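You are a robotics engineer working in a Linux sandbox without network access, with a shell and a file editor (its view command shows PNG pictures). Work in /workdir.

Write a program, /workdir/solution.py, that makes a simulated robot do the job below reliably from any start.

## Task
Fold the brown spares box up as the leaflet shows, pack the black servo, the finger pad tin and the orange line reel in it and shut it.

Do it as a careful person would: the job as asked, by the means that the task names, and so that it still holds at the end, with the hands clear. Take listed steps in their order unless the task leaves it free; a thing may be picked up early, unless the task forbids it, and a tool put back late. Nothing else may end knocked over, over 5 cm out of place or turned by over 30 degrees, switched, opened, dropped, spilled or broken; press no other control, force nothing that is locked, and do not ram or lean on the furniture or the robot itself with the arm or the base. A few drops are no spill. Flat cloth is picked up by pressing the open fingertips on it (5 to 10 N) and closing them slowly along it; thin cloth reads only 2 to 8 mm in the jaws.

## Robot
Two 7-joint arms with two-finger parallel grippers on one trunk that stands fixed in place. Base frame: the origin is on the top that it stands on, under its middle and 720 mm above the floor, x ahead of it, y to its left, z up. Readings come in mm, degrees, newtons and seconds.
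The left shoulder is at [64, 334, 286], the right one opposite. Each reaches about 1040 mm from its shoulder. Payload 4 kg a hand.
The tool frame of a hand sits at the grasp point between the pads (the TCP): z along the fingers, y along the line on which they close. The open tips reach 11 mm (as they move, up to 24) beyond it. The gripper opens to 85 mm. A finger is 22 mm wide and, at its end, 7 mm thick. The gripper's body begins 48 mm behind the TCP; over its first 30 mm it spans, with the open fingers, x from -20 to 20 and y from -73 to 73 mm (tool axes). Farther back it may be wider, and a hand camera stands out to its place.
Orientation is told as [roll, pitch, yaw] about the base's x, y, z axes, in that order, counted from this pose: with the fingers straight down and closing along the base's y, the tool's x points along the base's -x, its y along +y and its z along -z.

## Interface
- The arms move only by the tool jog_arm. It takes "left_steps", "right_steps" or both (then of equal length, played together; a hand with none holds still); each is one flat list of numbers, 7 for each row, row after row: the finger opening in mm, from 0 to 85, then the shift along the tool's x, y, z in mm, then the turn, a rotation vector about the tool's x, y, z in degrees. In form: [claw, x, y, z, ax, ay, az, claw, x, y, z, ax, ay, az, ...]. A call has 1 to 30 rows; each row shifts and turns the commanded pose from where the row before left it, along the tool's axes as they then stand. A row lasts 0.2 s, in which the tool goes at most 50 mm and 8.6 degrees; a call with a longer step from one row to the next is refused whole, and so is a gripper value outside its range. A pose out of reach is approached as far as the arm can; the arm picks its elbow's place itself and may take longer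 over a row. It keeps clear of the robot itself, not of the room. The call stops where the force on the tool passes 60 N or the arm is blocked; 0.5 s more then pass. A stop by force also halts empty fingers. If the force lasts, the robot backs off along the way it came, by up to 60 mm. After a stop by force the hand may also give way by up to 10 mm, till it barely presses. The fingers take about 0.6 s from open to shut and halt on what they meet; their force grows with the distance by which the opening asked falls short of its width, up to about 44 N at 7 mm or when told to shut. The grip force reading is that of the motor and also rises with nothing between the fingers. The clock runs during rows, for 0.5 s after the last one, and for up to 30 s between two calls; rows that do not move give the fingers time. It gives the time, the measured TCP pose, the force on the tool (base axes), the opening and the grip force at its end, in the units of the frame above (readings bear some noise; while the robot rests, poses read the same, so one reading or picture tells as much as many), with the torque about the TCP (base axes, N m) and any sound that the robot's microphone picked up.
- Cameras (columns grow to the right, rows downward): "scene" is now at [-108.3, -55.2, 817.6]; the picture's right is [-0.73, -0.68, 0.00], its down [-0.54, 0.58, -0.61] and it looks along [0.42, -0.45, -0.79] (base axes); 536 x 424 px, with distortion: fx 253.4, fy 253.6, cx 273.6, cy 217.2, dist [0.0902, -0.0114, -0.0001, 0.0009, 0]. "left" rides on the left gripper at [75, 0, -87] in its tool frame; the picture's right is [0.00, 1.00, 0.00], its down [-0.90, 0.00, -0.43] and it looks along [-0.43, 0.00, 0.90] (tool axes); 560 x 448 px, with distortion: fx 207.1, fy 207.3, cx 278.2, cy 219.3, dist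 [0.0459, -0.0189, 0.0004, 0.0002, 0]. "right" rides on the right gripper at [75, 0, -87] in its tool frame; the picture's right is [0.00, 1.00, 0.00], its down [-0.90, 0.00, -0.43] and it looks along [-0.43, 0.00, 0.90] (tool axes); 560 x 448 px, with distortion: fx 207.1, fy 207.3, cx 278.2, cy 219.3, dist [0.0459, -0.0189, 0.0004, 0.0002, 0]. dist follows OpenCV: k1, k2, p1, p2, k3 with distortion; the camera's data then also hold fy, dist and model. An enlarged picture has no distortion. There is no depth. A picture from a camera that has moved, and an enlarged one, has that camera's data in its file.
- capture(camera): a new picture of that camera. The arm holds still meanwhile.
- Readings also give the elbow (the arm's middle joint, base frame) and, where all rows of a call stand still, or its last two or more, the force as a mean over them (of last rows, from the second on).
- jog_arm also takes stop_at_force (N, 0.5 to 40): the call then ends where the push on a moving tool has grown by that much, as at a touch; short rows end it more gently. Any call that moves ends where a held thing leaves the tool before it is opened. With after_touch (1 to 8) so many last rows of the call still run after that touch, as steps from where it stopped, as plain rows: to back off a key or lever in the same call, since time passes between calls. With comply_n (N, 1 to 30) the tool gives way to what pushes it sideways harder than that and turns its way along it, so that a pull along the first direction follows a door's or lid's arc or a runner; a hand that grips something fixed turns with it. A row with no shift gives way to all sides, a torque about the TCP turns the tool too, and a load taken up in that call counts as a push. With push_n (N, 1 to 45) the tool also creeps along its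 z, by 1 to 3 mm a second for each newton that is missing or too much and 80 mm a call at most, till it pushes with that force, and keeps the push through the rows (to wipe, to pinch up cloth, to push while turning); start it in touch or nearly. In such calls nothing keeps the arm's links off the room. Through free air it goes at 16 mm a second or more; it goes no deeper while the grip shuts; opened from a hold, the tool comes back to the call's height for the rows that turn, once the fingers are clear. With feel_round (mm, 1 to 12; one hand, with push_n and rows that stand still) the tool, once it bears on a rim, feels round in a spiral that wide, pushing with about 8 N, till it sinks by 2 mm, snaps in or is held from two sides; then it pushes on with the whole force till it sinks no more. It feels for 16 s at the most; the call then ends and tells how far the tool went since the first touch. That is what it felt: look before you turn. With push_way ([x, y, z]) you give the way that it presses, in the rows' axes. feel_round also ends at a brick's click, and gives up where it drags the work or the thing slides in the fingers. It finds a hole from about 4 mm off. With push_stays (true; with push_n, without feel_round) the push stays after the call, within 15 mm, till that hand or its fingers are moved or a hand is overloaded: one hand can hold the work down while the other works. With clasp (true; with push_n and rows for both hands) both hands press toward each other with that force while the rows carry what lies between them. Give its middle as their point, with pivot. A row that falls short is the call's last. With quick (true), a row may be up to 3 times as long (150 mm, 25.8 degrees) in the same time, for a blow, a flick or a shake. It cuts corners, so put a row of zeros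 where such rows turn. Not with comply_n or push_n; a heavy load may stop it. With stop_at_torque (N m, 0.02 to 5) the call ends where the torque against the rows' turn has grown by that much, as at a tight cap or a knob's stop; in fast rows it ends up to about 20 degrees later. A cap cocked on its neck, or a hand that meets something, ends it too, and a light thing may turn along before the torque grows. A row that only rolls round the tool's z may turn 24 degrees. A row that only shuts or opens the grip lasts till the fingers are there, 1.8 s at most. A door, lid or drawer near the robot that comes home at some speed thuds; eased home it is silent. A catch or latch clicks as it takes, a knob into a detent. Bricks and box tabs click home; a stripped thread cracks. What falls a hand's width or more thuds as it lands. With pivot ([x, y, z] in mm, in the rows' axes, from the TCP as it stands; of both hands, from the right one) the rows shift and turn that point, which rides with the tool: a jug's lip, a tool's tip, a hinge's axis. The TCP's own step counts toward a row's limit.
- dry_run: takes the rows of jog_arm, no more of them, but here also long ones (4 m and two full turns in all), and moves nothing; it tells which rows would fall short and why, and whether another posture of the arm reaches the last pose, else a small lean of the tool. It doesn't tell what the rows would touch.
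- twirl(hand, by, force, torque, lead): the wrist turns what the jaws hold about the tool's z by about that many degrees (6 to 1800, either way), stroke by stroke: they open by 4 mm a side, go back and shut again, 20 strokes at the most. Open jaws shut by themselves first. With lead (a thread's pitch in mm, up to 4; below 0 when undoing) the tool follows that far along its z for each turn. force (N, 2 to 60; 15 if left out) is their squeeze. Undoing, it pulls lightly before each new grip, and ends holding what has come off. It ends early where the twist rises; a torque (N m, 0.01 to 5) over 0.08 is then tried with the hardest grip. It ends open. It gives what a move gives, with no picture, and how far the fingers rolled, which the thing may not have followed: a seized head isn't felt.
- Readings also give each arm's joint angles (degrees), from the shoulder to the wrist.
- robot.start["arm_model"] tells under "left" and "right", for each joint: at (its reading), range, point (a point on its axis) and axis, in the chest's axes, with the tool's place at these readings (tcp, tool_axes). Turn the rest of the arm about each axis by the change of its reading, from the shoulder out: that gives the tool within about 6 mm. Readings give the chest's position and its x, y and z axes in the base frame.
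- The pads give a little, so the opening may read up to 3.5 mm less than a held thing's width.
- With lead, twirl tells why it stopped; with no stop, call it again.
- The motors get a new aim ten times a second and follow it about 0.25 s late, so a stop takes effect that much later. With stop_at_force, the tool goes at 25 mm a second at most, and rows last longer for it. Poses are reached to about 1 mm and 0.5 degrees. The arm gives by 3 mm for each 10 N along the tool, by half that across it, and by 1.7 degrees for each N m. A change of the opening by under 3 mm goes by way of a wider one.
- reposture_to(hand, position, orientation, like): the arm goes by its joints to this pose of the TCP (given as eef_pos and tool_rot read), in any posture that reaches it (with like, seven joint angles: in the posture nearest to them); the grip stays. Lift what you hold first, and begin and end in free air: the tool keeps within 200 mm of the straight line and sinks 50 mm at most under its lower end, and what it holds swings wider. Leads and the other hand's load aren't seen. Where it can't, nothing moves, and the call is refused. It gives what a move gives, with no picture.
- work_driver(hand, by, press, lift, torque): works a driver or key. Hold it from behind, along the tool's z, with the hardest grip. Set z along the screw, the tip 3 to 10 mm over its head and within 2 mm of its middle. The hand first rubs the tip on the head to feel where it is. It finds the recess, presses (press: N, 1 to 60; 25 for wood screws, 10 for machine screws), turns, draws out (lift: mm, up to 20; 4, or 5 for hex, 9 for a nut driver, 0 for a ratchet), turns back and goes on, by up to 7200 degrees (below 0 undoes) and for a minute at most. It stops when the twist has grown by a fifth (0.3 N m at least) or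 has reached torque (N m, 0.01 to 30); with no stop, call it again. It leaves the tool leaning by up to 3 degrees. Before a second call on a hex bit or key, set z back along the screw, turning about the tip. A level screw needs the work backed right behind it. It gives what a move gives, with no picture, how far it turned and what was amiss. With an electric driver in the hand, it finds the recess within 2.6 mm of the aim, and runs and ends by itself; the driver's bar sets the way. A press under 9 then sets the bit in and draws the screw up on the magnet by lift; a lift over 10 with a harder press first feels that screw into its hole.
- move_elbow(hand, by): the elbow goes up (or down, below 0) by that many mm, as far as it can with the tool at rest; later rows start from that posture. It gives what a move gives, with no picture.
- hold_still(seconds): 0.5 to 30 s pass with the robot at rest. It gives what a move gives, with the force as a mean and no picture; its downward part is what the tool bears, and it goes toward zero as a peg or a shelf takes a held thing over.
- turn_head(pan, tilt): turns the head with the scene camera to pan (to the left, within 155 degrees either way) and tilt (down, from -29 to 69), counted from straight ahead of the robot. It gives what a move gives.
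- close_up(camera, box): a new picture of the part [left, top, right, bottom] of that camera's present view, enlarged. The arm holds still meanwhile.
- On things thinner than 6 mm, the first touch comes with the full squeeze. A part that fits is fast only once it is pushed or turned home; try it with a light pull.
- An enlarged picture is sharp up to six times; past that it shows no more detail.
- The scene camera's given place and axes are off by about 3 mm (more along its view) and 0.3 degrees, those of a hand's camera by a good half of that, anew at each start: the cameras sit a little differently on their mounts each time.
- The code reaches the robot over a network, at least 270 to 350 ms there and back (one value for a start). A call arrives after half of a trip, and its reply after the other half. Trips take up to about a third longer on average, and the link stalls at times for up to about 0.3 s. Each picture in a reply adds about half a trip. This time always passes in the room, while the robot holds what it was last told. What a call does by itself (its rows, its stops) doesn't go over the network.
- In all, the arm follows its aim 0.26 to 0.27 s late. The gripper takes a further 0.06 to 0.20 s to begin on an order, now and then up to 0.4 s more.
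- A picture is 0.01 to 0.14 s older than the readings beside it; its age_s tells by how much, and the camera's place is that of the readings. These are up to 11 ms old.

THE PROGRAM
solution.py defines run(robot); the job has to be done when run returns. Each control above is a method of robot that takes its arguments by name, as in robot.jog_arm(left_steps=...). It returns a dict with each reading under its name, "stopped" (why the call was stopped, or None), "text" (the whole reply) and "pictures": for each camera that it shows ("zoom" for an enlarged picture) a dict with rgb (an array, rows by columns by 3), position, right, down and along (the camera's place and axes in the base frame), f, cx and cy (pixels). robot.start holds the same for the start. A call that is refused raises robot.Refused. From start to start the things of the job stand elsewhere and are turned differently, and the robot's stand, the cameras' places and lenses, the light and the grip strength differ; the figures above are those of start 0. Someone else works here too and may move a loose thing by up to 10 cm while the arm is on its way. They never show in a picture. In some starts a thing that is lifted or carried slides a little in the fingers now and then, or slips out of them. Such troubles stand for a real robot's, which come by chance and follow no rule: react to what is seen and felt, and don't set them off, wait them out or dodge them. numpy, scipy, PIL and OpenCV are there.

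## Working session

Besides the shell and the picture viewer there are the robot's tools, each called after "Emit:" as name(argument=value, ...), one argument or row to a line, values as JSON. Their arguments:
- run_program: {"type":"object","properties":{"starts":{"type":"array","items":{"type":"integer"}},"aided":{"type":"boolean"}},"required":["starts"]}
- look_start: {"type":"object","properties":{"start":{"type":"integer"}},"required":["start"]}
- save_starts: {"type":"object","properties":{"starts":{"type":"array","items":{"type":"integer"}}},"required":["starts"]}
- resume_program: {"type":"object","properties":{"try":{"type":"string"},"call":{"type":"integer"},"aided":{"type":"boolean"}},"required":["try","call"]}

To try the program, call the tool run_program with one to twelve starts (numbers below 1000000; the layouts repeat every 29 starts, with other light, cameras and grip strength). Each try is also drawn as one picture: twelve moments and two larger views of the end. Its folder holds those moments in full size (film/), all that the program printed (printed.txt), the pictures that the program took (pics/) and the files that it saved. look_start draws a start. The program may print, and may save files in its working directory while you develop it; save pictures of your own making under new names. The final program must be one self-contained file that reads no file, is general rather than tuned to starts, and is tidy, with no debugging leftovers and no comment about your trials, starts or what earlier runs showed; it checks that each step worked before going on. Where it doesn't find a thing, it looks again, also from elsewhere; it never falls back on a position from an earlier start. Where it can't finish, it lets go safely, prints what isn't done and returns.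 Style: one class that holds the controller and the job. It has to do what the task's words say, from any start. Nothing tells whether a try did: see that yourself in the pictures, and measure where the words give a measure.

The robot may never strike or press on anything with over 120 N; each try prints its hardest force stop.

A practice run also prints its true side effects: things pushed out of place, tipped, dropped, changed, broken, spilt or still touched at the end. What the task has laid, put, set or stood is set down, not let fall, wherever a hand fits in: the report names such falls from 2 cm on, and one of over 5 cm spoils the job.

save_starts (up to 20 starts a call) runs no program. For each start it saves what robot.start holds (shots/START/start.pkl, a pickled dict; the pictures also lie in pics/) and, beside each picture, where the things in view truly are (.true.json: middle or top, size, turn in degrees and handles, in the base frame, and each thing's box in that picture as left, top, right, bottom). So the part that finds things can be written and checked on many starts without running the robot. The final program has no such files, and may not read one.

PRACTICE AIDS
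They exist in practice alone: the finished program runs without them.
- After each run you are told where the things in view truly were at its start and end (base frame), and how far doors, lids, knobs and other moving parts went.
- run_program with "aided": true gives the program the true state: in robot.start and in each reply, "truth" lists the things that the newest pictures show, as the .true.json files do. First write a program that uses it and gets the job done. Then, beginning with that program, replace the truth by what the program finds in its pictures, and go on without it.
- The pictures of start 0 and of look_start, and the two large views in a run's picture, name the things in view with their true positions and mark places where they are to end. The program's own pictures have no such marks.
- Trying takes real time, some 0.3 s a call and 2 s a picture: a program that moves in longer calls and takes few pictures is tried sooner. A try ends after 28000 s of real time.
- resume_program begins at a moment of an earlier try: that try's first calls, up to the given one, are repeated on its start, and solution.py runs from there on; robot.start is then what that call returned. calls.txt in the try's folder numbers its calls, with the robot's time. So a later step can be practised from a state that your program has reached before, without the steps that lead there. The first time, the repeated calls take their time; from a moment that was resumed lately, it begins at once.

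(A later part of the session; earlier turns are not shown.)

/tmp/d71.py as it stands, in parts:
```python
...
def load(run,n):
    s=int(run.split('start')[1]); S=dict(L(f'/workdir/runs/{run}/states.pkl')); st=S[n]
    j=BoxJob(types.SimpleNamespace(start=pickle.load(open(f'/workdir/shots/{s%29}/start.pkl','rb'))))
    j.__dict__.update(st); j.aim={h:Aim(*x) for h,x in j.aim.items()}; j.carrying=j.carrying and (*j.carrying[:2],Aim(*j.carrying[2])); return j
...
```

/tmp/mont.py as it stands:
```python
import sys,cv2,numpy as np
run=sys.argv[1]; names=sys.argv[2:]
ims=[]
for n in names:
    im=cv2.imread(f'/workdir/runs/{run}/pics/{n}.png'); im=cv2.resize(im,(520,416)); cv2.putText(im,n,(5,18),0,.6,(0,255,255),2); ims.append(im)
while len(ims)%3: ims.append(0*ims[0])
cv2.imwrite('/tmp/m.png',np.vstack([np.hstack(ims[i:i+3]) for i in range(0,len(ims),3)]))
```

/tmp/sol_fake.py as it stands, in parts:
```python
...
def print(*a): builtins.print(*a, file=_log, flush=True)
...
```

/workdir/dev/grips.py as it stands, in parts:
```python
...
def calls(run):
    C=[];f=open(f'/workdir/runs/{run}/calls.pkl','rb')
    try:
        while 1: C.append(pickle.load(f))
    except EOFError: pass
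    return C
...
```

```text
truly, parts that move: brown spares box right lid wing turns from 90 (shut) to 0 (open) degrees: 0 at the start, 0 to 172 on the way, 99.1 at the end; brown spares box right back ear turns from 90 (shut) to 0 (open) degrees: 0 at the start, -76.8 to 153.6 on the way, 89.4 at the end; brown spares box right front ear turns from 90 (shut) to 0 (open) degrees: -0 at the start, -76.9 to 160.9 on the way, 89.6 at the end; brown spares box inner wall turns from 90 (shut) to 0 (open) degrees: 0 at the start, 0 to 111 on the way, 96.5 at the end; brown spares box right side turns from 90 (shut) to 0 (open) degrees: 0 at the start, 0 to 160.8 on the way, 89.8 at the end; brown spares box lid turns from 90 (shut) to 0 (open) degrees: 0 at the start, -4.2 to 93.2 on the way, 93.2 at the end; brown spares box wall top turns from 90 (shut) to 0 (open) degrees: -0 at the start, -0 to 93.1 on the way, 82.6 at the end; brown spares box back wall turns from 90 (shut) to 0 (open) degrees: -0 at the start, -0.2 to 90.5 on the way, 87.5 at the end
The box is folded, packed and shut.

start 120: the program ran to its end; ended at 745 s after 319 calls; force stops 0; side effects: none; picture: runs/078_start120/film.png
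truly, at the start (base frame, mm): brown spares box middle [312.0, -425.0, 2.0], turned 18.0 degrees; black servo middle [511.0, -378.0, 10.0], turned -103.0 degrees; brown spares box inside top [312.0, -424.0, 3.0], turned 18.0 degrees; finger pad tin middle [494.0, -666.0, 10.0], turned 139.0 degrees; orange line reel middle [563.0, -531.0, 10.0], turned 55.0 degrees; leaflet middle [422.0, -25.0, 133.0], turned -34.0 degrees; brown spares box right side middle [422.0, -389.0, 2.0], turned to 0.0 degrees (shut 90.0, open 0.0); brown spares box right back ear middle [384.0, -274.0, 2.0], turned to 0.0 degrees (shut 90.0, open 0.0); brown spares box right front ear middle [461.0, -505.0, 2.0], turned to -0.0 degrees (shut 90.0, open 0.0); brown spares box back wall middle [274.0, -310.0, 2.0], turned to -0.0 degrees (shut 90.0, open 0.0); brown spares box right lid wing middle [337.0, -164.0, 2.0], turned to 0.0 degrees (shut 90.0, open 0.0); brown spares box front wall middle [350.0, -540.0, 2.0], turned to -0.0 degrees (shut 90.0, open 0.0); brown spares box wall top middle [359.0, -567.0, 2.0], turned to -0.0 degrees (shut 90.0, open 0.0); brown spares box lid flap middle [202.0, -94.0, 2.0], turned to 0.0 degrees (shut 90.0, open 0.0); brown spares box inner wall middle [368.0, -593.0, 2.0], turned to 0.0 degrees (shut 90.0, open 0.0); brown spares box lid middle [237.0, -200.0, 2.0], turned to 0.0 degrees (shut 90.0, open 0.0)
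truly, at the end (base frame, mm): brown spares box middle [423.0, -326.0, 2.0], turned 62.0 degrees; leaflet middle [422.0, -25.0, 133.0], turned -34.0 degrees; brown spares box left side middle [380.0, -407.0, 26.0], turned to 89.6 degrees (shut 90.0, open 0.0); brown spares box wall top middle [505.0, -369.0, 51.0], turned to 85.0 degrees (shut 90.0, open 0.0); brown spares box inner wall middle [502.0, -368.0, 27.0], turned to 94.1 degrees (shut 90.0, open 0.0); brown spares box back wall middle [336.0, -280.0, 26.0], turned to 87.6 degrees (shut 90.0, open 0.0); brown spares box lid middle [416.0, -322.0, 47.0], turned to 94.4 degrees (shut 90.0, open 0.0); brown spares box right side middle [465.0, -245.0, 26.0], turned to 89.7 degrees (shut 90.0, open 0.0)
truly, parts that move: brown spares box right side turns from 90 (shut) to 0 (open) degrees: 0 at the start, -0.1 to 160.8 on the way, 89.7 at the end; brown spares box right back ear turns from 90 (shut) to 0 (open) degrees: 0 at the start, -77 to 158.4 on the way, 89.4 at the end; brown spares box right front ear turns from 90 (shut) to 0 (open) degrees: -0 at the start, -77 to 149.1 on the way, 89.6 at the end; brown spares box back wall turns from 90 (shut) to 0 (open) degrees: -0 at the start, -1.6 to 90.5 on the way, 87.6 at the end; brown spares box right lid wing turns from 90 (shut) to 0 (open) degrees: 0 at the start, -0.1 to 172 on the way, 98.9 at the end; brown spares box front wall turns from 90 (shut) to 0 (open) degrees: -0 at the start, -0.1 to 91.1 on the way, 89.4 at the end; brown spares box wall top turns from 90 (shut) to 0 (open) degrees: -0 at the start, -0 to 91.1 on the way, 85 at the end; brown spares box lid flap turns from 90 (shut) to 0 (open) degrees: 0 at the start, -0.1 to 115.9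 on the way, 85.3 at the end
The box is folded, packed and shut.

start 121: the program ran to its end; ended at 826 s after 341 calls; force stops 0; side effects: none; picture: runs/078_start121/film.png
truly, at the start (base frame, mm): brown spares box middle [186.0, 62.0, 2.0], turned -17.0 degrees; black servo middle [193.0, -233.0, 10.0], turned 95.0 degrees; brown spares box inside top [187.0, 64.0, 3.0], turned -17.0 degrees; finger pad tin middle [16.0, -152.0, 10.0], turned 132.0 degrees; orange line reel middle [351.0, -109.0, 10.0], turned -1.0 degrees; leaflet middle [498.0, 222.0, 133.0], turned -95.0 degrees; brown spares box right back ear middle [333.0, 143.0, 2.0], turned to 0.0 degrees (shut 90.0, open 0.0); brown spares box right side middle [297.0, 28.0, 2.0], turned to 0.0 degrees (shut 90.0, open 0.0); brown spares box right lid wing middle [359.0, 260.0, 2.0], turned to 0.0 degrees (shut 90.0, open 0.0); brown spares box right front ear middle [261.0, -89.0, 2.0], turned to -0.0 degrees (shut 90.0, open 0.0); brown spares box back wall middle [222.0, 178.0, 2.0], turned to -0.0 degrees (shut 90.0, open 0.0)
truly, at the end (base frame, mm): leaflet middle [498.0, 222.0, 133.0], turned -95.0 degrees; brown spares box wall top middle [335.0, -288.0, 51.0], turned to 87.6 degrees (shut 90.0, open 0.0); brown spares box front wall middle [335.0, -291.0, 26.0], turned to 89.4 degrees (shut 90.0, open 0.0); brown spares box inner wall middle [334.0, -284.0, 27.0], turned to 91.6 degrees (shut 90.0, open 0.0); brown spares box lid flap middle [333.0, -280.0, 28.0], turned to 86.8 degrees (shut 90.0, open 0.0); brown spares box right side middle [409.0, -180.0, 26.0], turned to 89.9 degrees (shut 90.0, open 0.0); brown spares box lid middle [318.0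, -189.0, 49.0], turned to 92.9 degrees (shut 90.0, open 0.0); brown spares box left lid wing middle [236.0, -207.0, 30.0], turned to 100.1 degrees (shut 90.0, open 0.0); brown spares box left side middle [228.0, -212.0, 26.0], turned to 89.3 degrees (shut 90.0, open 0.0); brown spares box back wall middle [302.0, -100.0, 26.0], turned to 87.9 degrees (shut 90.0, open 0.0)
truly, parts that move: brown spares box right back ear turns from 90 (shut) to 0 (open) degrees: 0 at the start, -68.2 to 153.1 on the way, 89.5 at the end; brown spares box right side turns from 90 (shut) to 0 (open) degrees: 0 at the start, -0.1 to 159.5 on the way, 89.9 at the end; brown spares box right lid wing turns from 90 (shut) to 0 (open) degrees: 0 at the start, 0 to 172 on the way, 98.5 at the end; brown spares box right front ear turns from 90 (shut) to 0 (open) degrees: -0 at the start, -73.2 to 160.6 on the way, 89.6 at the end; brown spares box back wall turns from 90 (shut) to 0 (open) degrees: -0 at the start, -0.3 to 90.5 on the way, 87.9 at the end; brown spares box inner wall turns from 90 (shut) to 0 (open) degrees: 0 at the start, 0 to 109 on the way, 91.6 at the end; brown spares box wall top turns from 90 (shut) to 0 (open) degrees: -0 at the start, -0 to 96.5 on the way, 87.6 at the end; brown spares box front wall turns from 90 (shut) to 0 (open) degrees: -0 at the start, -0.1 to 91.1 on the way, 89.4 at the end
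The box is folded, packed and shut.

start 122: the program ran to its end; ended at 1862 s after 1105 calls; force stops 0; side effects: none; picture: runs/078_start122/film.png
truly, at the start (base frame, mm): brown spares box middle [262.0, -264.0, 2.0], turned 71.0 degrees; black servo middle [549.0, -523.0, 10.0], turned -80.0 degrees; brown spares box inside top [260.0, -263.0, 3.0], turned 71.0 degrees; finger pad tin middle [384.0, -461.0, 10.0], turned -135.0 degrees; orange line reel middle [608.0, -432.0, 10.0], turned -154.0 degrees; brown spares box inner wall middle [429.0, -321.0, 2.0], turned to 0.0 degrees (shut 90.0, open 0.0); brown spares box wall top middle [403.0, -312.0, 2.0], turned to -0.0 degrees (shut 90.0, open 0.0); brown spares box front wall middle [377.0, -303.0, 2.0], turned to -0.0 degrees (shut 90.0, open 0.0); brown spares box right front ear middle [415.0, -193.0, 2.0], turned to -0.0 degrees (shut 90.0, open 0.0); brown spares box left front ear middle [340.0, -413.0, 2.0], turned to -0.0 degrees (shut 90.0, open 0.0); leaflet middle [325.0, 44.0, 133.0], turned -43.0 degrees; brown spares box right side middle [299.0, -154.0, 2.0], turned to 0.0 degrees (shut 90.0, open 0.0); brown spares box left side middle [224.0, -374.0, 2.0], turned to 0.0 degrees (shut 90.0, open 0.0); brown spares box back wall middle [147.0, -225.0, 2.0], turned to -0.0 degrees (shut 90.0, open 0.0)
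truly, at the end (base frame, mm): brown spares box middle [312.0, -326.0, 2.0], turned 70.0 degrees; black servo middle [587.0, -500.0, 19.0], turned -61.0 degrees; brown spares box inside top [311.0, -325.0, 3.0], turned 70.0 degrees; finger pad tin middle [519.0, -669.0, 10.0], turned -142.0 degrees; orange line reel middle [611.0, -640.0, 10.0], turned -154.0 degrees; leaflet middle [325.0, 44.0, 133.0], turned -43.0 degrees; brown spares box right lid wing middle [124.0, -142.0, 2.0], turned to 0.1 degrees (shut 90.0, open 0.0); brown spares box left side middle [280.0, -413.0, 26.0], turned to 85.5 degrees (shut 90.0, open 0.0); brown spares box right back ear middle [247.0, -230.0, 29.0], turned to 86.5 degrees (shut 90.0, open 0.0); brown spares box left front ear middle [379.0, -419.0, 28.0], turned to 86.4 degrees (shut 90.0, open 0.0); brown spares box lid middle [90.0, -243.0, 2.0], turned to 0.0 degrees (shut 90.0, open 0.0); brown spares box lid flap middle [-15.0, -204.0, 2.0], turned to 0.0 degrees (shut 90.0, open 0.0); brown spares box left back ear middle [166.0, -389.0, 25.0], turned to -38.2 degrees (shut 90.0, open 0.0); brown spares box right side middle [345.0, -238.0, 26.0], turned to 84.3 degrees (shut 90.0, open 0.0); brown spares box back wall middle [199.0, -283.0, 2.0], turned to -0.0 degrees (shut 90.0, open 0.0); brown spares box front wall middle [426.0, -368.0, 2.0], turned to 0.0 degrees (shut 90.0, open 0.0)
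truly, parts that move: brown spares box inner wall turns from 90 (shut) to 0 (open) degrees: 0 at the start, 0 to 0 on the way, -0 at the end; brown spares box wall top turns from 90 (shut) to 0 (open) degrees: -0 at the start, -0 to -0 on the way, -0 at the end; brown spares box front wall turns from 90 (shut) to 0 (open) degrees: -0 at the start, -0 to 0.1 on the way, 0 at the end; brown spares box right front ear turns from 90 (shut) to 0 (open) degrees: -0 at the start, -73.2 to 153.9 on the way, 86.9 at the end; brown spares box left front ear turns from 90 (shut) to 0 (open) degrees: -0 at the start, -78.8 to 152.9 on the way, 86.4 at the end; brown spares box right side turns from 90 (shut) to 0 (open) degrees: 0 at the start, -0.1 to 159.5 on the way, 84.3 at the end; brown spares box left side turns from 90 (shut) to 0 (open) degrees: 0 at the start, 0 to 161.6 on the way, 85.5 at the end; brown spares box back wall turns from 90 (shut) to 0 (open) degrees: -0 at the start, -0 to 0.3 on the way, -0 at the end
Not finished, as the black servo was not seen. Not folded: left back ear, front wall, right lid wing, left lid wing, lid flap, back wall, lid. Not packed: black servo, finger pad tin, orange line reel.

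start 123: the program ran to its end; ended at 742 s after 311 calls; force stops 0; side effects: none; picture: runs/078_start123/film.png
truly, at the start (base frame, mm): brown spares box middle [319.0, -390.0, 2.0], turned 40.0 degrees; black servo middle [434.0, -639.0, 10.0], turned 124.0 degrees; brown spares box inside top [318.0, -389.0, 3.0], turned 40.0 degrees; finger pad tin middle [557.0, -625.0, 10.0], turned 148.0 degrees; orange line reel middle [558.0, -497.0, 10.0], turned 91.0 degrees; leaflet middle [448.0, -14.0, 133.0], turned -51.0 degrees; brown spares box left front ear middle [309.0, -559.0, 2.0], turned to -0.0 degrees (shut 90.0, open 0.0); brown spares box right back ear middle [331.0, -223.0, 2.0], turned to 0.0 degrees (shut 90.0, open 0.0); brown spares box right lid wing middle [247.0, -137.0, 2.0], turned to 0.0 degrees (shut 90.0, open 0.0); brown spares box left side middle [230.0, -465.0, 2.0], turned to 0.0 degrees (shut 90.0, open 0.0); brown spares box right side middle [408.0, -316.0, 2.0], turned to 0.0 degrees (shut 90.0, open 0.0); brown spares box inner wall middle [432.0, -526.0, 2.0], turned to 0.0 degrees (shut 90.0, open 0.0); brown spares box wall top middle [415.0, -505.0, 2.0], turned to -0.0 degrees (shut 90.0, open 0.0); brown spares box front wall middle [397.0, -483.0, 2.0], turned to -0.0 degrees (shut 90.0, open 0.0); brown spares box back wall middle [242.0, -297.0, 2.0], turned to -0.0 degrees (shut 90.0, open 0.0)
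truly, at the end (base frame, mm): brown spares box middle [366.0, -351.0, 2.0], turned 47.0 degrees; leaflet middle [448.0, -14.0, 133.0], turned -51.0 degrees; brown spares box left side middle [304.0, -419.0, 26.0], turned to 89.6 degrees (shut 90.0, open 0.0); brown spares box back wall middle [294.0, -285.0, 26.0], turned to 87.6 degrees (shut 90.0, open 0.0); brown spares box wall top middle [435.0, -414.0, 51.0], turned to 88.0 degrees (shut 90.0, open 0.0); brown spares box front wall middle [438.0, -417.0, 26.0], turned to 89.4 degrees (shut 90.0, open 0.0); brown spares box inner wall middle [432.0, -412.0, 27.0], turned to 91.2 degrees (shut 90.0, open 0.0); brown spares box lid middle [361.0, -346.0, 48.0], turned to 94.3 degrees (shut 90.0, open 0.0); brown spares box right side middle [428.0, -283.0, 26.0], turned to 89.6 degrees (shut 90.0, open 0.0)
truly, parts that move: brown spares box left front ear turns from 90 (shut) to 0 (open) degrees: -0 at the start, -77.5 to 162 on the way, 89.6 at the end; brown spares box right back ear turns from 90 (shut) to 0 (open) degrees: 0 at the start, -77.5 to 145.1 on the way, 89.5 at the end; brown spares box right lid wing turns from 90 (shut) to 0 (open) degrees: 0 at the start, 0 to 172 on the way, 97.3 at the end; brown spares box left side turns from 90 (shut) to 0 (open) degrees: 0 at the start, 0 to 160.9 on the way, 89.6 at the end; brown spares box right side turns from 90 (shut) to 0 (open) degrees: 0 at the start, -0.1 to 160.9 on the way, 89.6 at the end; brown spares box inner wall turns from 90 (shut) to 0 (open) degrees: 0 at the start, 0 to 108.7 on the way, 91.2 at the end; brown spares box wall top turns from 90 (shut) to 0 (open) degrees: -0 at the start, -0 to 96.9 on the way, 88 at the end;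 brown spares box front wall turns from 90 (shut) to 0 (open) degrees: -0 at the start, -0.1 to 90.9 on the way, 89.4 at the end
The box is folded, packed and shut.

start 124: the program ran to its end; ended at 837 s after 342 calls; force stops 0; side effects: none; picture: runs/078_start124/film.png
truly, at the start (base frame, mm): brown spares box middle [261.0, 147.0, 2.0], turned 4.0 degrees; black servo middle [186.0, -198.0, 10.0], turned -17.0 degrees; brown spares box inside top [261.0, 149.0, 3.0], turned 4.0 degrees; finger pad tin middle [185.0, -110.0, 10.0], turned -99.0 degrees; orange line reel middle [323.0, -158.0, 10.0], turned -28.0 degrees; leaflet middle [517.0, 153.0, 133.0], turned -87.0 degrees; brown spares box right side middle [377.0, 156.0, 2.0], turned to 0.0 degrees (shut 90.0, open 0.0); brown spares box right front ear middle [386.0, 34.0, 2.0], turned to -0.0 degrees (shut 90.0, open 0.0); brown spares box right back ear middle [368.0, 276.0, 2.0], turned to 0.0 degrees (shut 90.0, open 0.0); brown spares box inner wall middle [275.0, -29.0, 2.0], turned to 0.0 degrees (shut 90.0, open 0.0); brown spares box back wall middle [252.0, 268.0, 2.0], turned to -0.0 degrees (shut 90.0, open 0.0); brown spares box wall top middle [272.0, -1.0, 2.0], turned to -0.0 degrees (shut 90.0, open 0.0); brown spares box right lid wing middle [349.0, 395.0, 2.0], turned to 0.0 degrees (shut 90.0, open 0.0); brown spares box front wall middle [270.0, 26.0, 2.0], turned to -0.0 degrees (shut 90.0, open 0.0); brown spares box lid middle [244.0, 384.0, 2.0], turned to 0.0 degrees (shut 90.0, open 0.0); brown spares box left side middle [146.0, 139.0, 2.0], turned to 0.0 degrees (shut 90.0, open 0.0)
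truly, at the end (base frame, mm): brown spares box wall top middle [439.0, -272.0, 51.0], turned to 88.2 degrees (shut 90.0, open 0.0); brown spares box front wall middle [441.0, -274.0, 26.0], turned to 89.4 degrees (shut 90.0, open 0.0); leaflet middle [517.0, 153.0, 133.0], turned -87.0 degrees; brown spares box inner wall middle [436.0, -269.0, 27.0], turned to 91.0 degrees (shut 90.0, open 0.0); brown spares box lid flap middle [434.0, -265.0, 26.0], turned to 85.9 degrees (shut 90.0, open 0.0); brown spares box left side middle [309.0, -256.0, 26.0], turned to 89.5 degrees (shut 90.0, open 0.0); brown spares box left lid wing middle [312.0, -248.0, 29.0], turned to 100.7 degrees (shut 90.0, open 0.0); brown spares box lid middle [376.0, -193.0, 48.0], turned to 93.8 degrees (shut 90.0, open 0.0); brown spares box right lid wing middle [443.0, -143.0, 29.0], turned to 97.9 degrees (shut 90.0, open 0.0); brown spares box right side middle [452.0, -141.0, 26.0], turned to 89.5 degrees (shut 90.0, open 0.0); brown spares box back wall middle [319.0, -123.0, 26.0], turned to 87.6 degrees (shut 90.0, open 0.0)
truly, parts that move: brown spares box right side turns from 90 (shut) to 0 (open) degrees: 0 at the start, 0 to 161.4 on the way, 89.5 at the end; brown spares box right front ear turns from 90 (shut) to 0 (open) degrees: -0 at the start, -78.9 to 161 on the way, 89.6 at the end; brown spares box right back ear turns from 90 (shut) to 0 (open) degrees: 0 at the start, -78.8 to 150.7 on the way, 89.5 at the end; brown spares box inner wall turns from 90 (shut) to 0 (open) degrees: 0 at the start, 0 to 108.6 on the way, 91 at the end; brown spares box back wall turns from 90 (shut) to 0 (open) degrees: -0 at the start, -0.7 to 90.5 on the way, 87.6 at the end; brown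 spares box wall top turns from 90 (shut) to 0 (open) degrees: -0 at the start, -0 to 95.8 on the way, 88.2 at the end; brown spares box right lid wing turns from 90 (shut) to 0 (open) degrees: 0 at the start, 0 to 172 on the way, 97.9 at the end; brown spares box front wall turns from 90 (shut) to 0 (open) degrees: -0 at the start, -0.1 to 90.8 on the way, 89.4 at the end
The box is folded, packed and shut.
```

```bash
cd /workdir; ls runs/078_start122/pics | grep png | wc -l; ls runs/078_start122/pics | grep png | head -100 | tail -60 | tr '\n' ' '; echo; ls runs/078_start122/pics | grep png | tail -12 | tr '\n' ' '; echo; sed -n 255,345p runs/078_start117/calls.txt | awk '{printf "%s %s %s %s %s %s; ", $1,$2,$4,$5,$6,$7}'; ls runs/078_start117/ runs/078_start117/film; sed -n 100,190p src/d_see.py | head -5; sed -n 304,346p src/d_see.py; sed -n 1,60p src/f_carry.py
```

```text
503
1007_right.png 1008_scene.png 100_scene.png 1011_right.png 1012_scene.png 1015_right.png 1016_scene.png 1019_left.png 101_left.png 1020_scene.png 1023_right.png 1024_scene.png 1026_right.png 1028_right.png 1029_scene.png 102_right.png 1032_right.png 1033_scene.png 1037_right.png 1038_scene.png 103_left.png 1042_right.png 1043_scene.png 1047_left.png 1048_scene.png 104_right.png 1052_right.png 1053_scene.png 1056_right.png 1057_scene.png 1059_right.png 105_scene.png 1061_right.png 1062_scene.png 1065_right.png 1066_scene.png 1069_left.png 1070_scene.png 1073_right.png 1074_scene.png 1077_right.png 1078_scene.png 107_right.png 1083_right.png 1084_scene.png 1086_scene.png 1087_left.png 1088_right.png 1089_left.png 1090_right.png 1091_scene.png 1098_right.png 1099_scene.png 1102_left.png 1103_scene.png 1106_right.png 1107_scene.png 1110_right.png 1111_scene.png 1117_right.png 
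977_right.png 978_scene.png 981_right.png 982_scene.png 988_scene.png 989_left.png 990_right.png 991_left.png 992_right.png 993_scene.png 998_right.png 999_scene.png 
255 581.5 move_elbow   ; 256 581.8 capture   ; 257 584.1 jog_arm   ; 258 586.1 jog_arm   ; 259 588.1 jog_arm   ; 260 589.3 jog_arm   ; 261 590.4 jog_arm   ; 262 593.8 jog_arm   ; 263 594.9 jog_arm   ; 264 597.9 jog_arm   ; 265 599.4 jog_arm   ; 266 601.0 jog_arm   ; 267 601.3 capture   ; 268 605.4 jog_arm   ; 269 608.8 jog_arm   ; 270 610.4 move_elbow   ; 271 610.7 capture   ; 272 612.7 jog_arm   ; 273 614.7 jog_arm   ; 274 616.7 jog_arm   ; 275 617.9 jog_arm   ; 276 619.1 jog_arm   ; 277 620.3 move_elbow   ; 278 625.1 jog_arm   ; 279 626.6 move_elbow   ; 280 631.5 jog_arm   ; 281 632.5 jog_arm   ; 282 635.7 jog_arm   ; 283 636.9 jog_arm   ; 284 638.5 jog_arm   ; 285 638.9 capture   ; 286 643.2 jog_arm   ; 287 646.0 jog_arm   ; 288 646.3 capture   ; 289 649.0 jog_arm   ; 290 651.0 jog_arm   ; 291 653.0 jog_arm   ; 292 654.2 jog_arm   ; 293 658.1 jog_arm   ; 294 662.3 jog_arm   ; 295 663.6 jog_arm   ; 296 666.5 jog_arm   ; 297 668.0 jog_arm   ; 298 669.6 jog_arm   ; 299 669.9 capture   ; 300 673.1 jog_arm   ; 301 675.5 jog_arm   ; 302 678.0 jog_arm   ; 303 680.5 jog_arm   ; 304 682.0 move_elbow   ; 305 682.3 capture   ; 306 682.8 capture   ; 307 686.3 jog_arm   ; 308 687.8 jog_arm   ; 309 694.2 jog_arm   ; 310 697.0 jog_arm   ; 311 698.5 jog_arm   ; 312 700.9 jog_arm   ; 313 701.2 capture   ; 314 701.7 capture   ; 315 706.2 jog_arm   ; 316 709.2 jog_arm   ; 317 711.0 turn_head   ; 318 711.4 capture   ; 319 711.8 capture   ; 320 712.4 capture   ; 321 717.4 turn_head   ; 322 717.7 capture   ; 323 718.2 capture   ; 324 718.7 capture   ; 325 729.0 jog_arm   ; 326 730.0 jog_arm   ; 327 730.3 capture   ; 328 734.5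 jog_arm   ; 329 735.7 jog_arm   ; 330 737.1 jog_arm   ; 331 738.6 jog_arm   ; 332 740.1 jog_arm   ; 333 740.5 capture   ; 334 744.5 jog_arm   ; 335 747.3 jog_arm   ; 336 748.9 move_elbow   ; 337 751.6 jog_arm   ; 338 754.3 jog_arm   ; 339 754.6 capture   ; 340 755.1 capture   ; 341 763.8 jog_arm   ; 342 765.1 jog_arm   ; 343 770.1 jog_arm   ; 344 771.5 jog_arm   ; 345 774.2 jog_arm   ; runs/078_start117/:
calls.txt
film
film.png
pics
printed.txt
solution.py

runs/078_start117/film:
00_0s.png
01_92s.png
02_155s.png
03_315s.png
04_609s.png
05_846s.png
06_948s.png
07_1053s.png
08_1106s.png
09_1140s.png
10_1154s.png
11_1180s.png
        """Finds the x, y, turn and further angles at which a shape covers most of what the scores favour.

        Gives them with that sum, and with the share of the covered scores that agree.
        """
        scores = [score.astype(np.float32) for score in scores]
        fits = [self.fit(views, scores, lambda q: self.item_shape(name, q, spot[2]), vec(*spot[:2], yaw),
                         (4, 4, 12 * (name == SERVO)), .1, off_label) for yaw in (range(0, 360, 45) if name == SERVO else [0])]
        q, _, agreed = max(fits, key=lambda f: f[1])
        if agreed > .35 and np.linalg.norm(q[:2] - spot[:2]) < 28:
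            self.items[name] = vec(*q[:2], spot[2]), q[2]
        return True

    def on_card(self, spot):
        x, y, _ = (spot - self.place[0]) @ self.place[1]
        return abs(x) < 92 and -97 < y < 329

    def lookout(self, views, visited):
        """The hand and a new pose from which to see most of the table that these views do not show well."""
        grid = self.table_grid(10.0, 40.0)
        grid = grid[(self.table_gaps(grid).min(-1) > 20) & (self.leaflet_gap(grid) > 0) & (self.trunk_gap(grid) > 20)]
        shown = [self.sample(view, view["seen"], grid) * np.interp(np.linalg.norm(grid - view["eye"], axis=1), (450, 700), (1, .85))
                 for view in views]
        q = np.array(list(itertools.product(np.arange(-120, 121, 20), (300, 420, 540), (290, 400), [0], [0], [0])), float)
        best = []
        for hand in HANDS:
            p, R = self.from_polar(hand, q)
            gain = np.exp(-(np.linalg.norm((p[:, None] - grid)[..., :2], axis=-1) / 220) ** 2) @ (1 - np.max(shown, 0))
            gain *= self.air_gaps(hand, p, R, self.aim[hand].width, self.aim[OTHER[hand]]).min(-1) > 15
            for place in visited:
                gain *= np.clip(np.linalg.norm((p - place)[:, :2], axis=1) / 250, 0, 1) ** 2
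            best.append((gain.max(), hand, Aim(p[np.argmax(gain)], R[np.argmax(gain)], self.aim[hand].width)))
        return max(best, key=lambda entry: entry[0])[1:]

    def seek_items(self, views):
        """Looks for the things whose places are not known, from ever other places."""
        visited = []
        while True:
            missing = [name for name in ITEMS if name not in self.items and not self.spot_item(name, views)]
            if not missing:
                return
            if len(visited) > 6:
                raise Setback(f"the {missing[0]} was not seen")
            hand, aim = self.lookout(views, visited)
            visited.append(aim.p)
            self.bring({hand: aim})
            self.face(aim.p * (1, 1, 0))
            views = views + self.look(hand, "scene")

    # ------------------------------------------------------------------ carrying the things

    def grip_poses(self, name, centres, headings, lean):
        """Tool poses that hold a thing which stands at these places, and their clearances by hand."""
        R = turn(Z, headings + 180.0) @ turn(Y, lean) @ DOWN
        tilt = np.radians(abs(lean))
        p = centres + (5 + 9 * np.cos(tilt) + 11 * np.sin(tilt)) * Z - 12 * R[..., 2]
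        width = ITEMS[name][0]
        balls = self.hand_balls(p, R, width)
        near = self.card_gap((balls - self.place[0]) @ self.place[1], self.angles)
        for other, (centre, _) in self.items.items():
            if other != name:
                away = np.linalg.norm((balls[:, :2] - centre)[..., :2], axis=-1).min(1)
                near = np.minimum(near, away - ITEMS[other][1] - 13)
        gaps = {}
        for hand in HANDS:
            shape, ease = self.arm_shape(hand, p[:, None] + np.outer((0, HIGH_LIFT), Z), R[:, None], width)
            gaps[hand] = np.minimum(np.minimum(ease, self.room_gap(hand, shape)).min(1), 2 * near + 8)
        return p, R, gaps

    def plan_carry(self, name, spots, costs):
        """The best hand to take a thing and set it on one of these spots, with both poses and where it ends; or None."""
        centre, yaw = self.items[name]
        turns = np.add.outer((0, -20, 20), (0, 90, 180, 270)).ravel() if name == SERVO else np.arange(0, 360, 20)
        headings, askew = yaw + turns, (turns % 90 > 0) * (name == SERVO)
        crosswise = np.sin(np.radians(turns)) ** 2 * (name == SERVO)
        centres = centre - 5 * np.outer(crosswise, turn(Z, yaw)[:, 1])
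        spot, heading = np.array(list(itertools.product(range(len(spots)), np.arange(0, 360, 30 if len(spots) > 1 else 10)))).T
        best = (0.0, None)
        for lean in (0.0, 14.0, -14.0, 21.0, -21.0, 28.0, -28.0, 35.0, -35.0, 42.0, -42.0):
            p, R, take = self.grip_poses(name, centres, headings, lean)
            q, Q, leave = self.grip_poses(name, spots[spot], heading, lean)
            for hand in HANDS:
                there = (np.linalg.norm(p + HIGH_LIFT * Z - self.aim[hand].p, axis=1) < 60) & (self.twists(R, self.aim[hand].R) < 12)
                takes = np.minimum(take[hand], 30) + 12 * there * (take[hand] > 5) - 15 * crosswise - 45 * askew
                takes -= 150 * (take[hand] <= 0)
                i = np.argmax(takes)
                swing = np.abs(wrap(heading - headings[i])) / 60
                x, y, _ = (spots[spot] - self.shoulder[hand]).T
                across = np.maximum(np.degrees(np.arctan2(-y * np.sign(self.shoulder[hand][1]), x)) - 55, 0)
                worths = np.minimum(leave[hand], 30) + takes[i] - costs[spot] - swing - across - (lean / 8) ** 2 + 300
                j = np.argmax(worths * (leave[hand] > 0))
                if min(take[hand][i], leave[hand][j]) > 0 and worths[j] > best[0]:
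                    best = (worths[j], (hand, Aim(p[i], R[i]), Aim(q[j], Q[j]), (spots[spot[j]], yaw + heading[j] - headings[i])))
        return best[1]

    @staticmethod
    def twists(R, other):
        """The angles between tool axes."""
        return np.degrees(np.arccos(np.clip(((R * other).sum((-1, -2)) - 1) / 2, -1, 1)))

    def carry(self, name, spots, costs):
        """Takes a thing and sets it on the best of these spots; tells whether a hand reaches both."""
        hand, steady = None, 0
        for _ in range(6):
            plan = self.plan_carry(name, spots, costs)
            if plan is None:
                return False
            take, leave, end = plan[1:]
```

View /workdir/runs/078_start117/film.png

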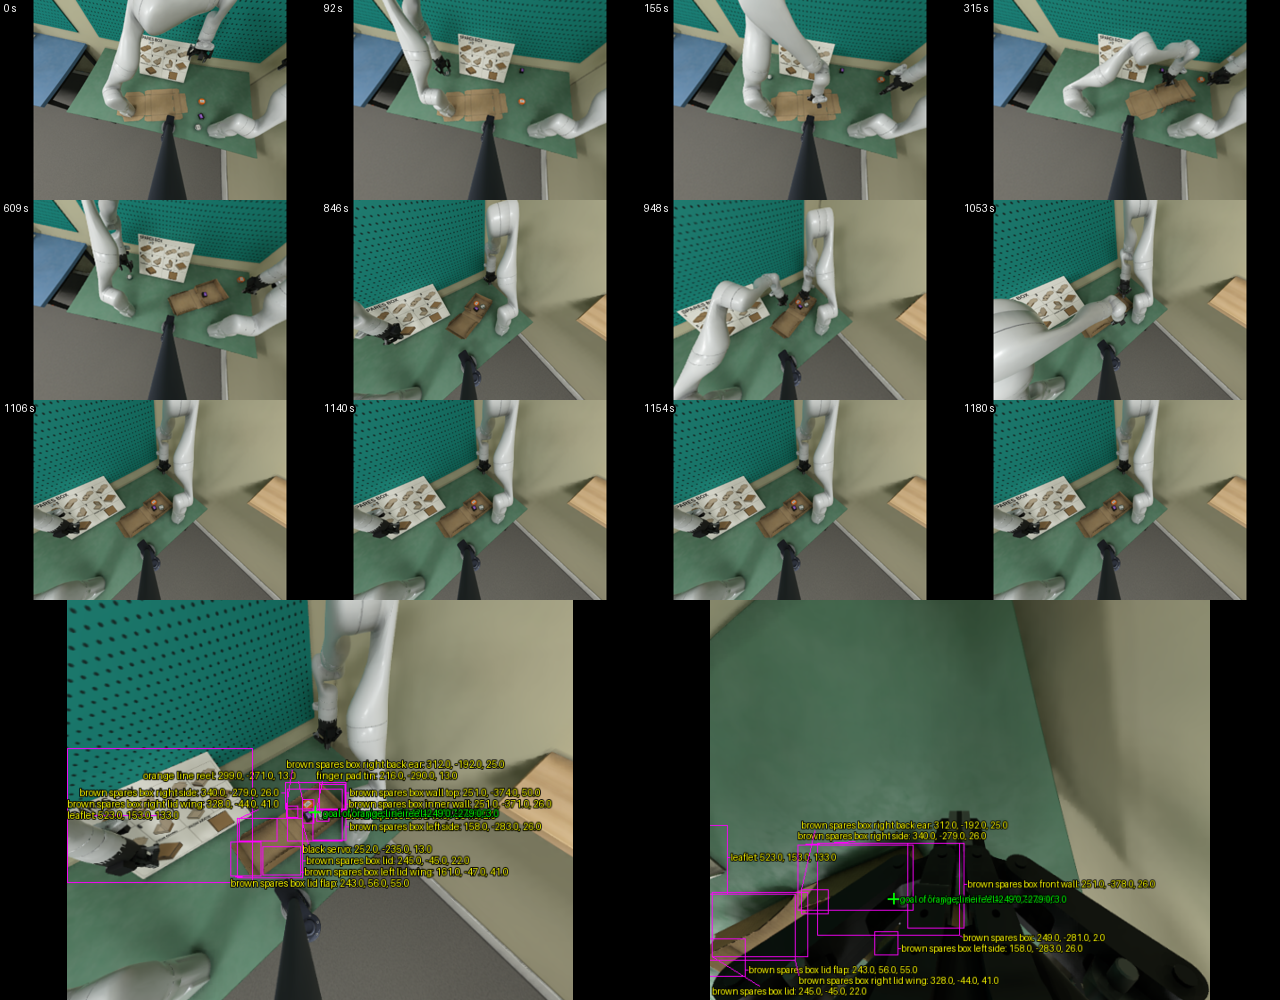

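```bash
cd /workdir; python - <<'E'
import glob,os,re
for run,want in (('078_start117',(305,306,313,314,318,319,320)),):
    caps=[int(l.split()[0]) for l in open(f'runs/{run}/calls.txt') if 'capture' in l]
    pics=sorted((os.path.basename(p)[:-4] for p in glob.glob(f'runs/{run}/pics/*.png')),key=lambda n:int(n.split('_')[0]))
    print(len(caps),len(pics),pics[:5])
    pics=pics[len(pics)-len(caps):]
    print([pics[caps.index(c)] for c in want]); open('/tmp/names','w').write(' '.join(pics[caps.index(c)] for c in want[:6]))
E
python /tmp/mont.py 078_start117 $(cat /tmp/names); cp /tmp/m.png /tmp/m1.png
python - <<'E'
import glob,os,json,cv2,numpy as np
d='/workdir/runs/078_start122/pics/'; P=np.array([587,-500,19.]); out=[]
for f in sorted(glob.glob(d+'*.json'),key=lambda f:int(os.path.basename(f).split('_')[0]))[-110:]:
    p=json.load(open(f)); v=P-p['position']; z=v@p['along']
    u,w=p['cx']+p['f']*(v@p['right'])/z,p['cy']+p['f']*(v@p['down'])/z
    if z>0 and 45<u<480 and 45<w<260 and 'scene' not in f or 'scene' in f and z>0 and 45<u<480 and 45<w<370 and len(out)<3:
        im=cv2.imread(f[:-5]+'.png'); c=im[int(w)-40:int(w)+40,int(u)-40:int(u)+40]
        c=cv2.resize(c,(240,240)); cv2.putText(c,os.path.basename(f)[:-5]+f' {z:.0f}',(2,12),0,.45,(0,255,255)); out.append(c)
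print(len(out)); out=(out+[out[0]*0]*10)[:10]
cv2.imwrite('/tmp/m2.png',np.vstack([np.hstack(out[:5]),np.hstack(out[5:])]))
E
python - <<'E'
import json
t=json.load(open('/workdir/shots/0/pics/000_scene.true.json'))
t=t if isinstance(t,list) else t.get('truth',t)
for x in t:
    if 'servo' in str(x): print(x)
E
```

```text
155 158 ['000_scene', '000_left', '000_right', '002_scene', '009_left']
['350_left', '351_right', '358_left', '359_right', '363_scene', '364_left', '365_right']
20
```

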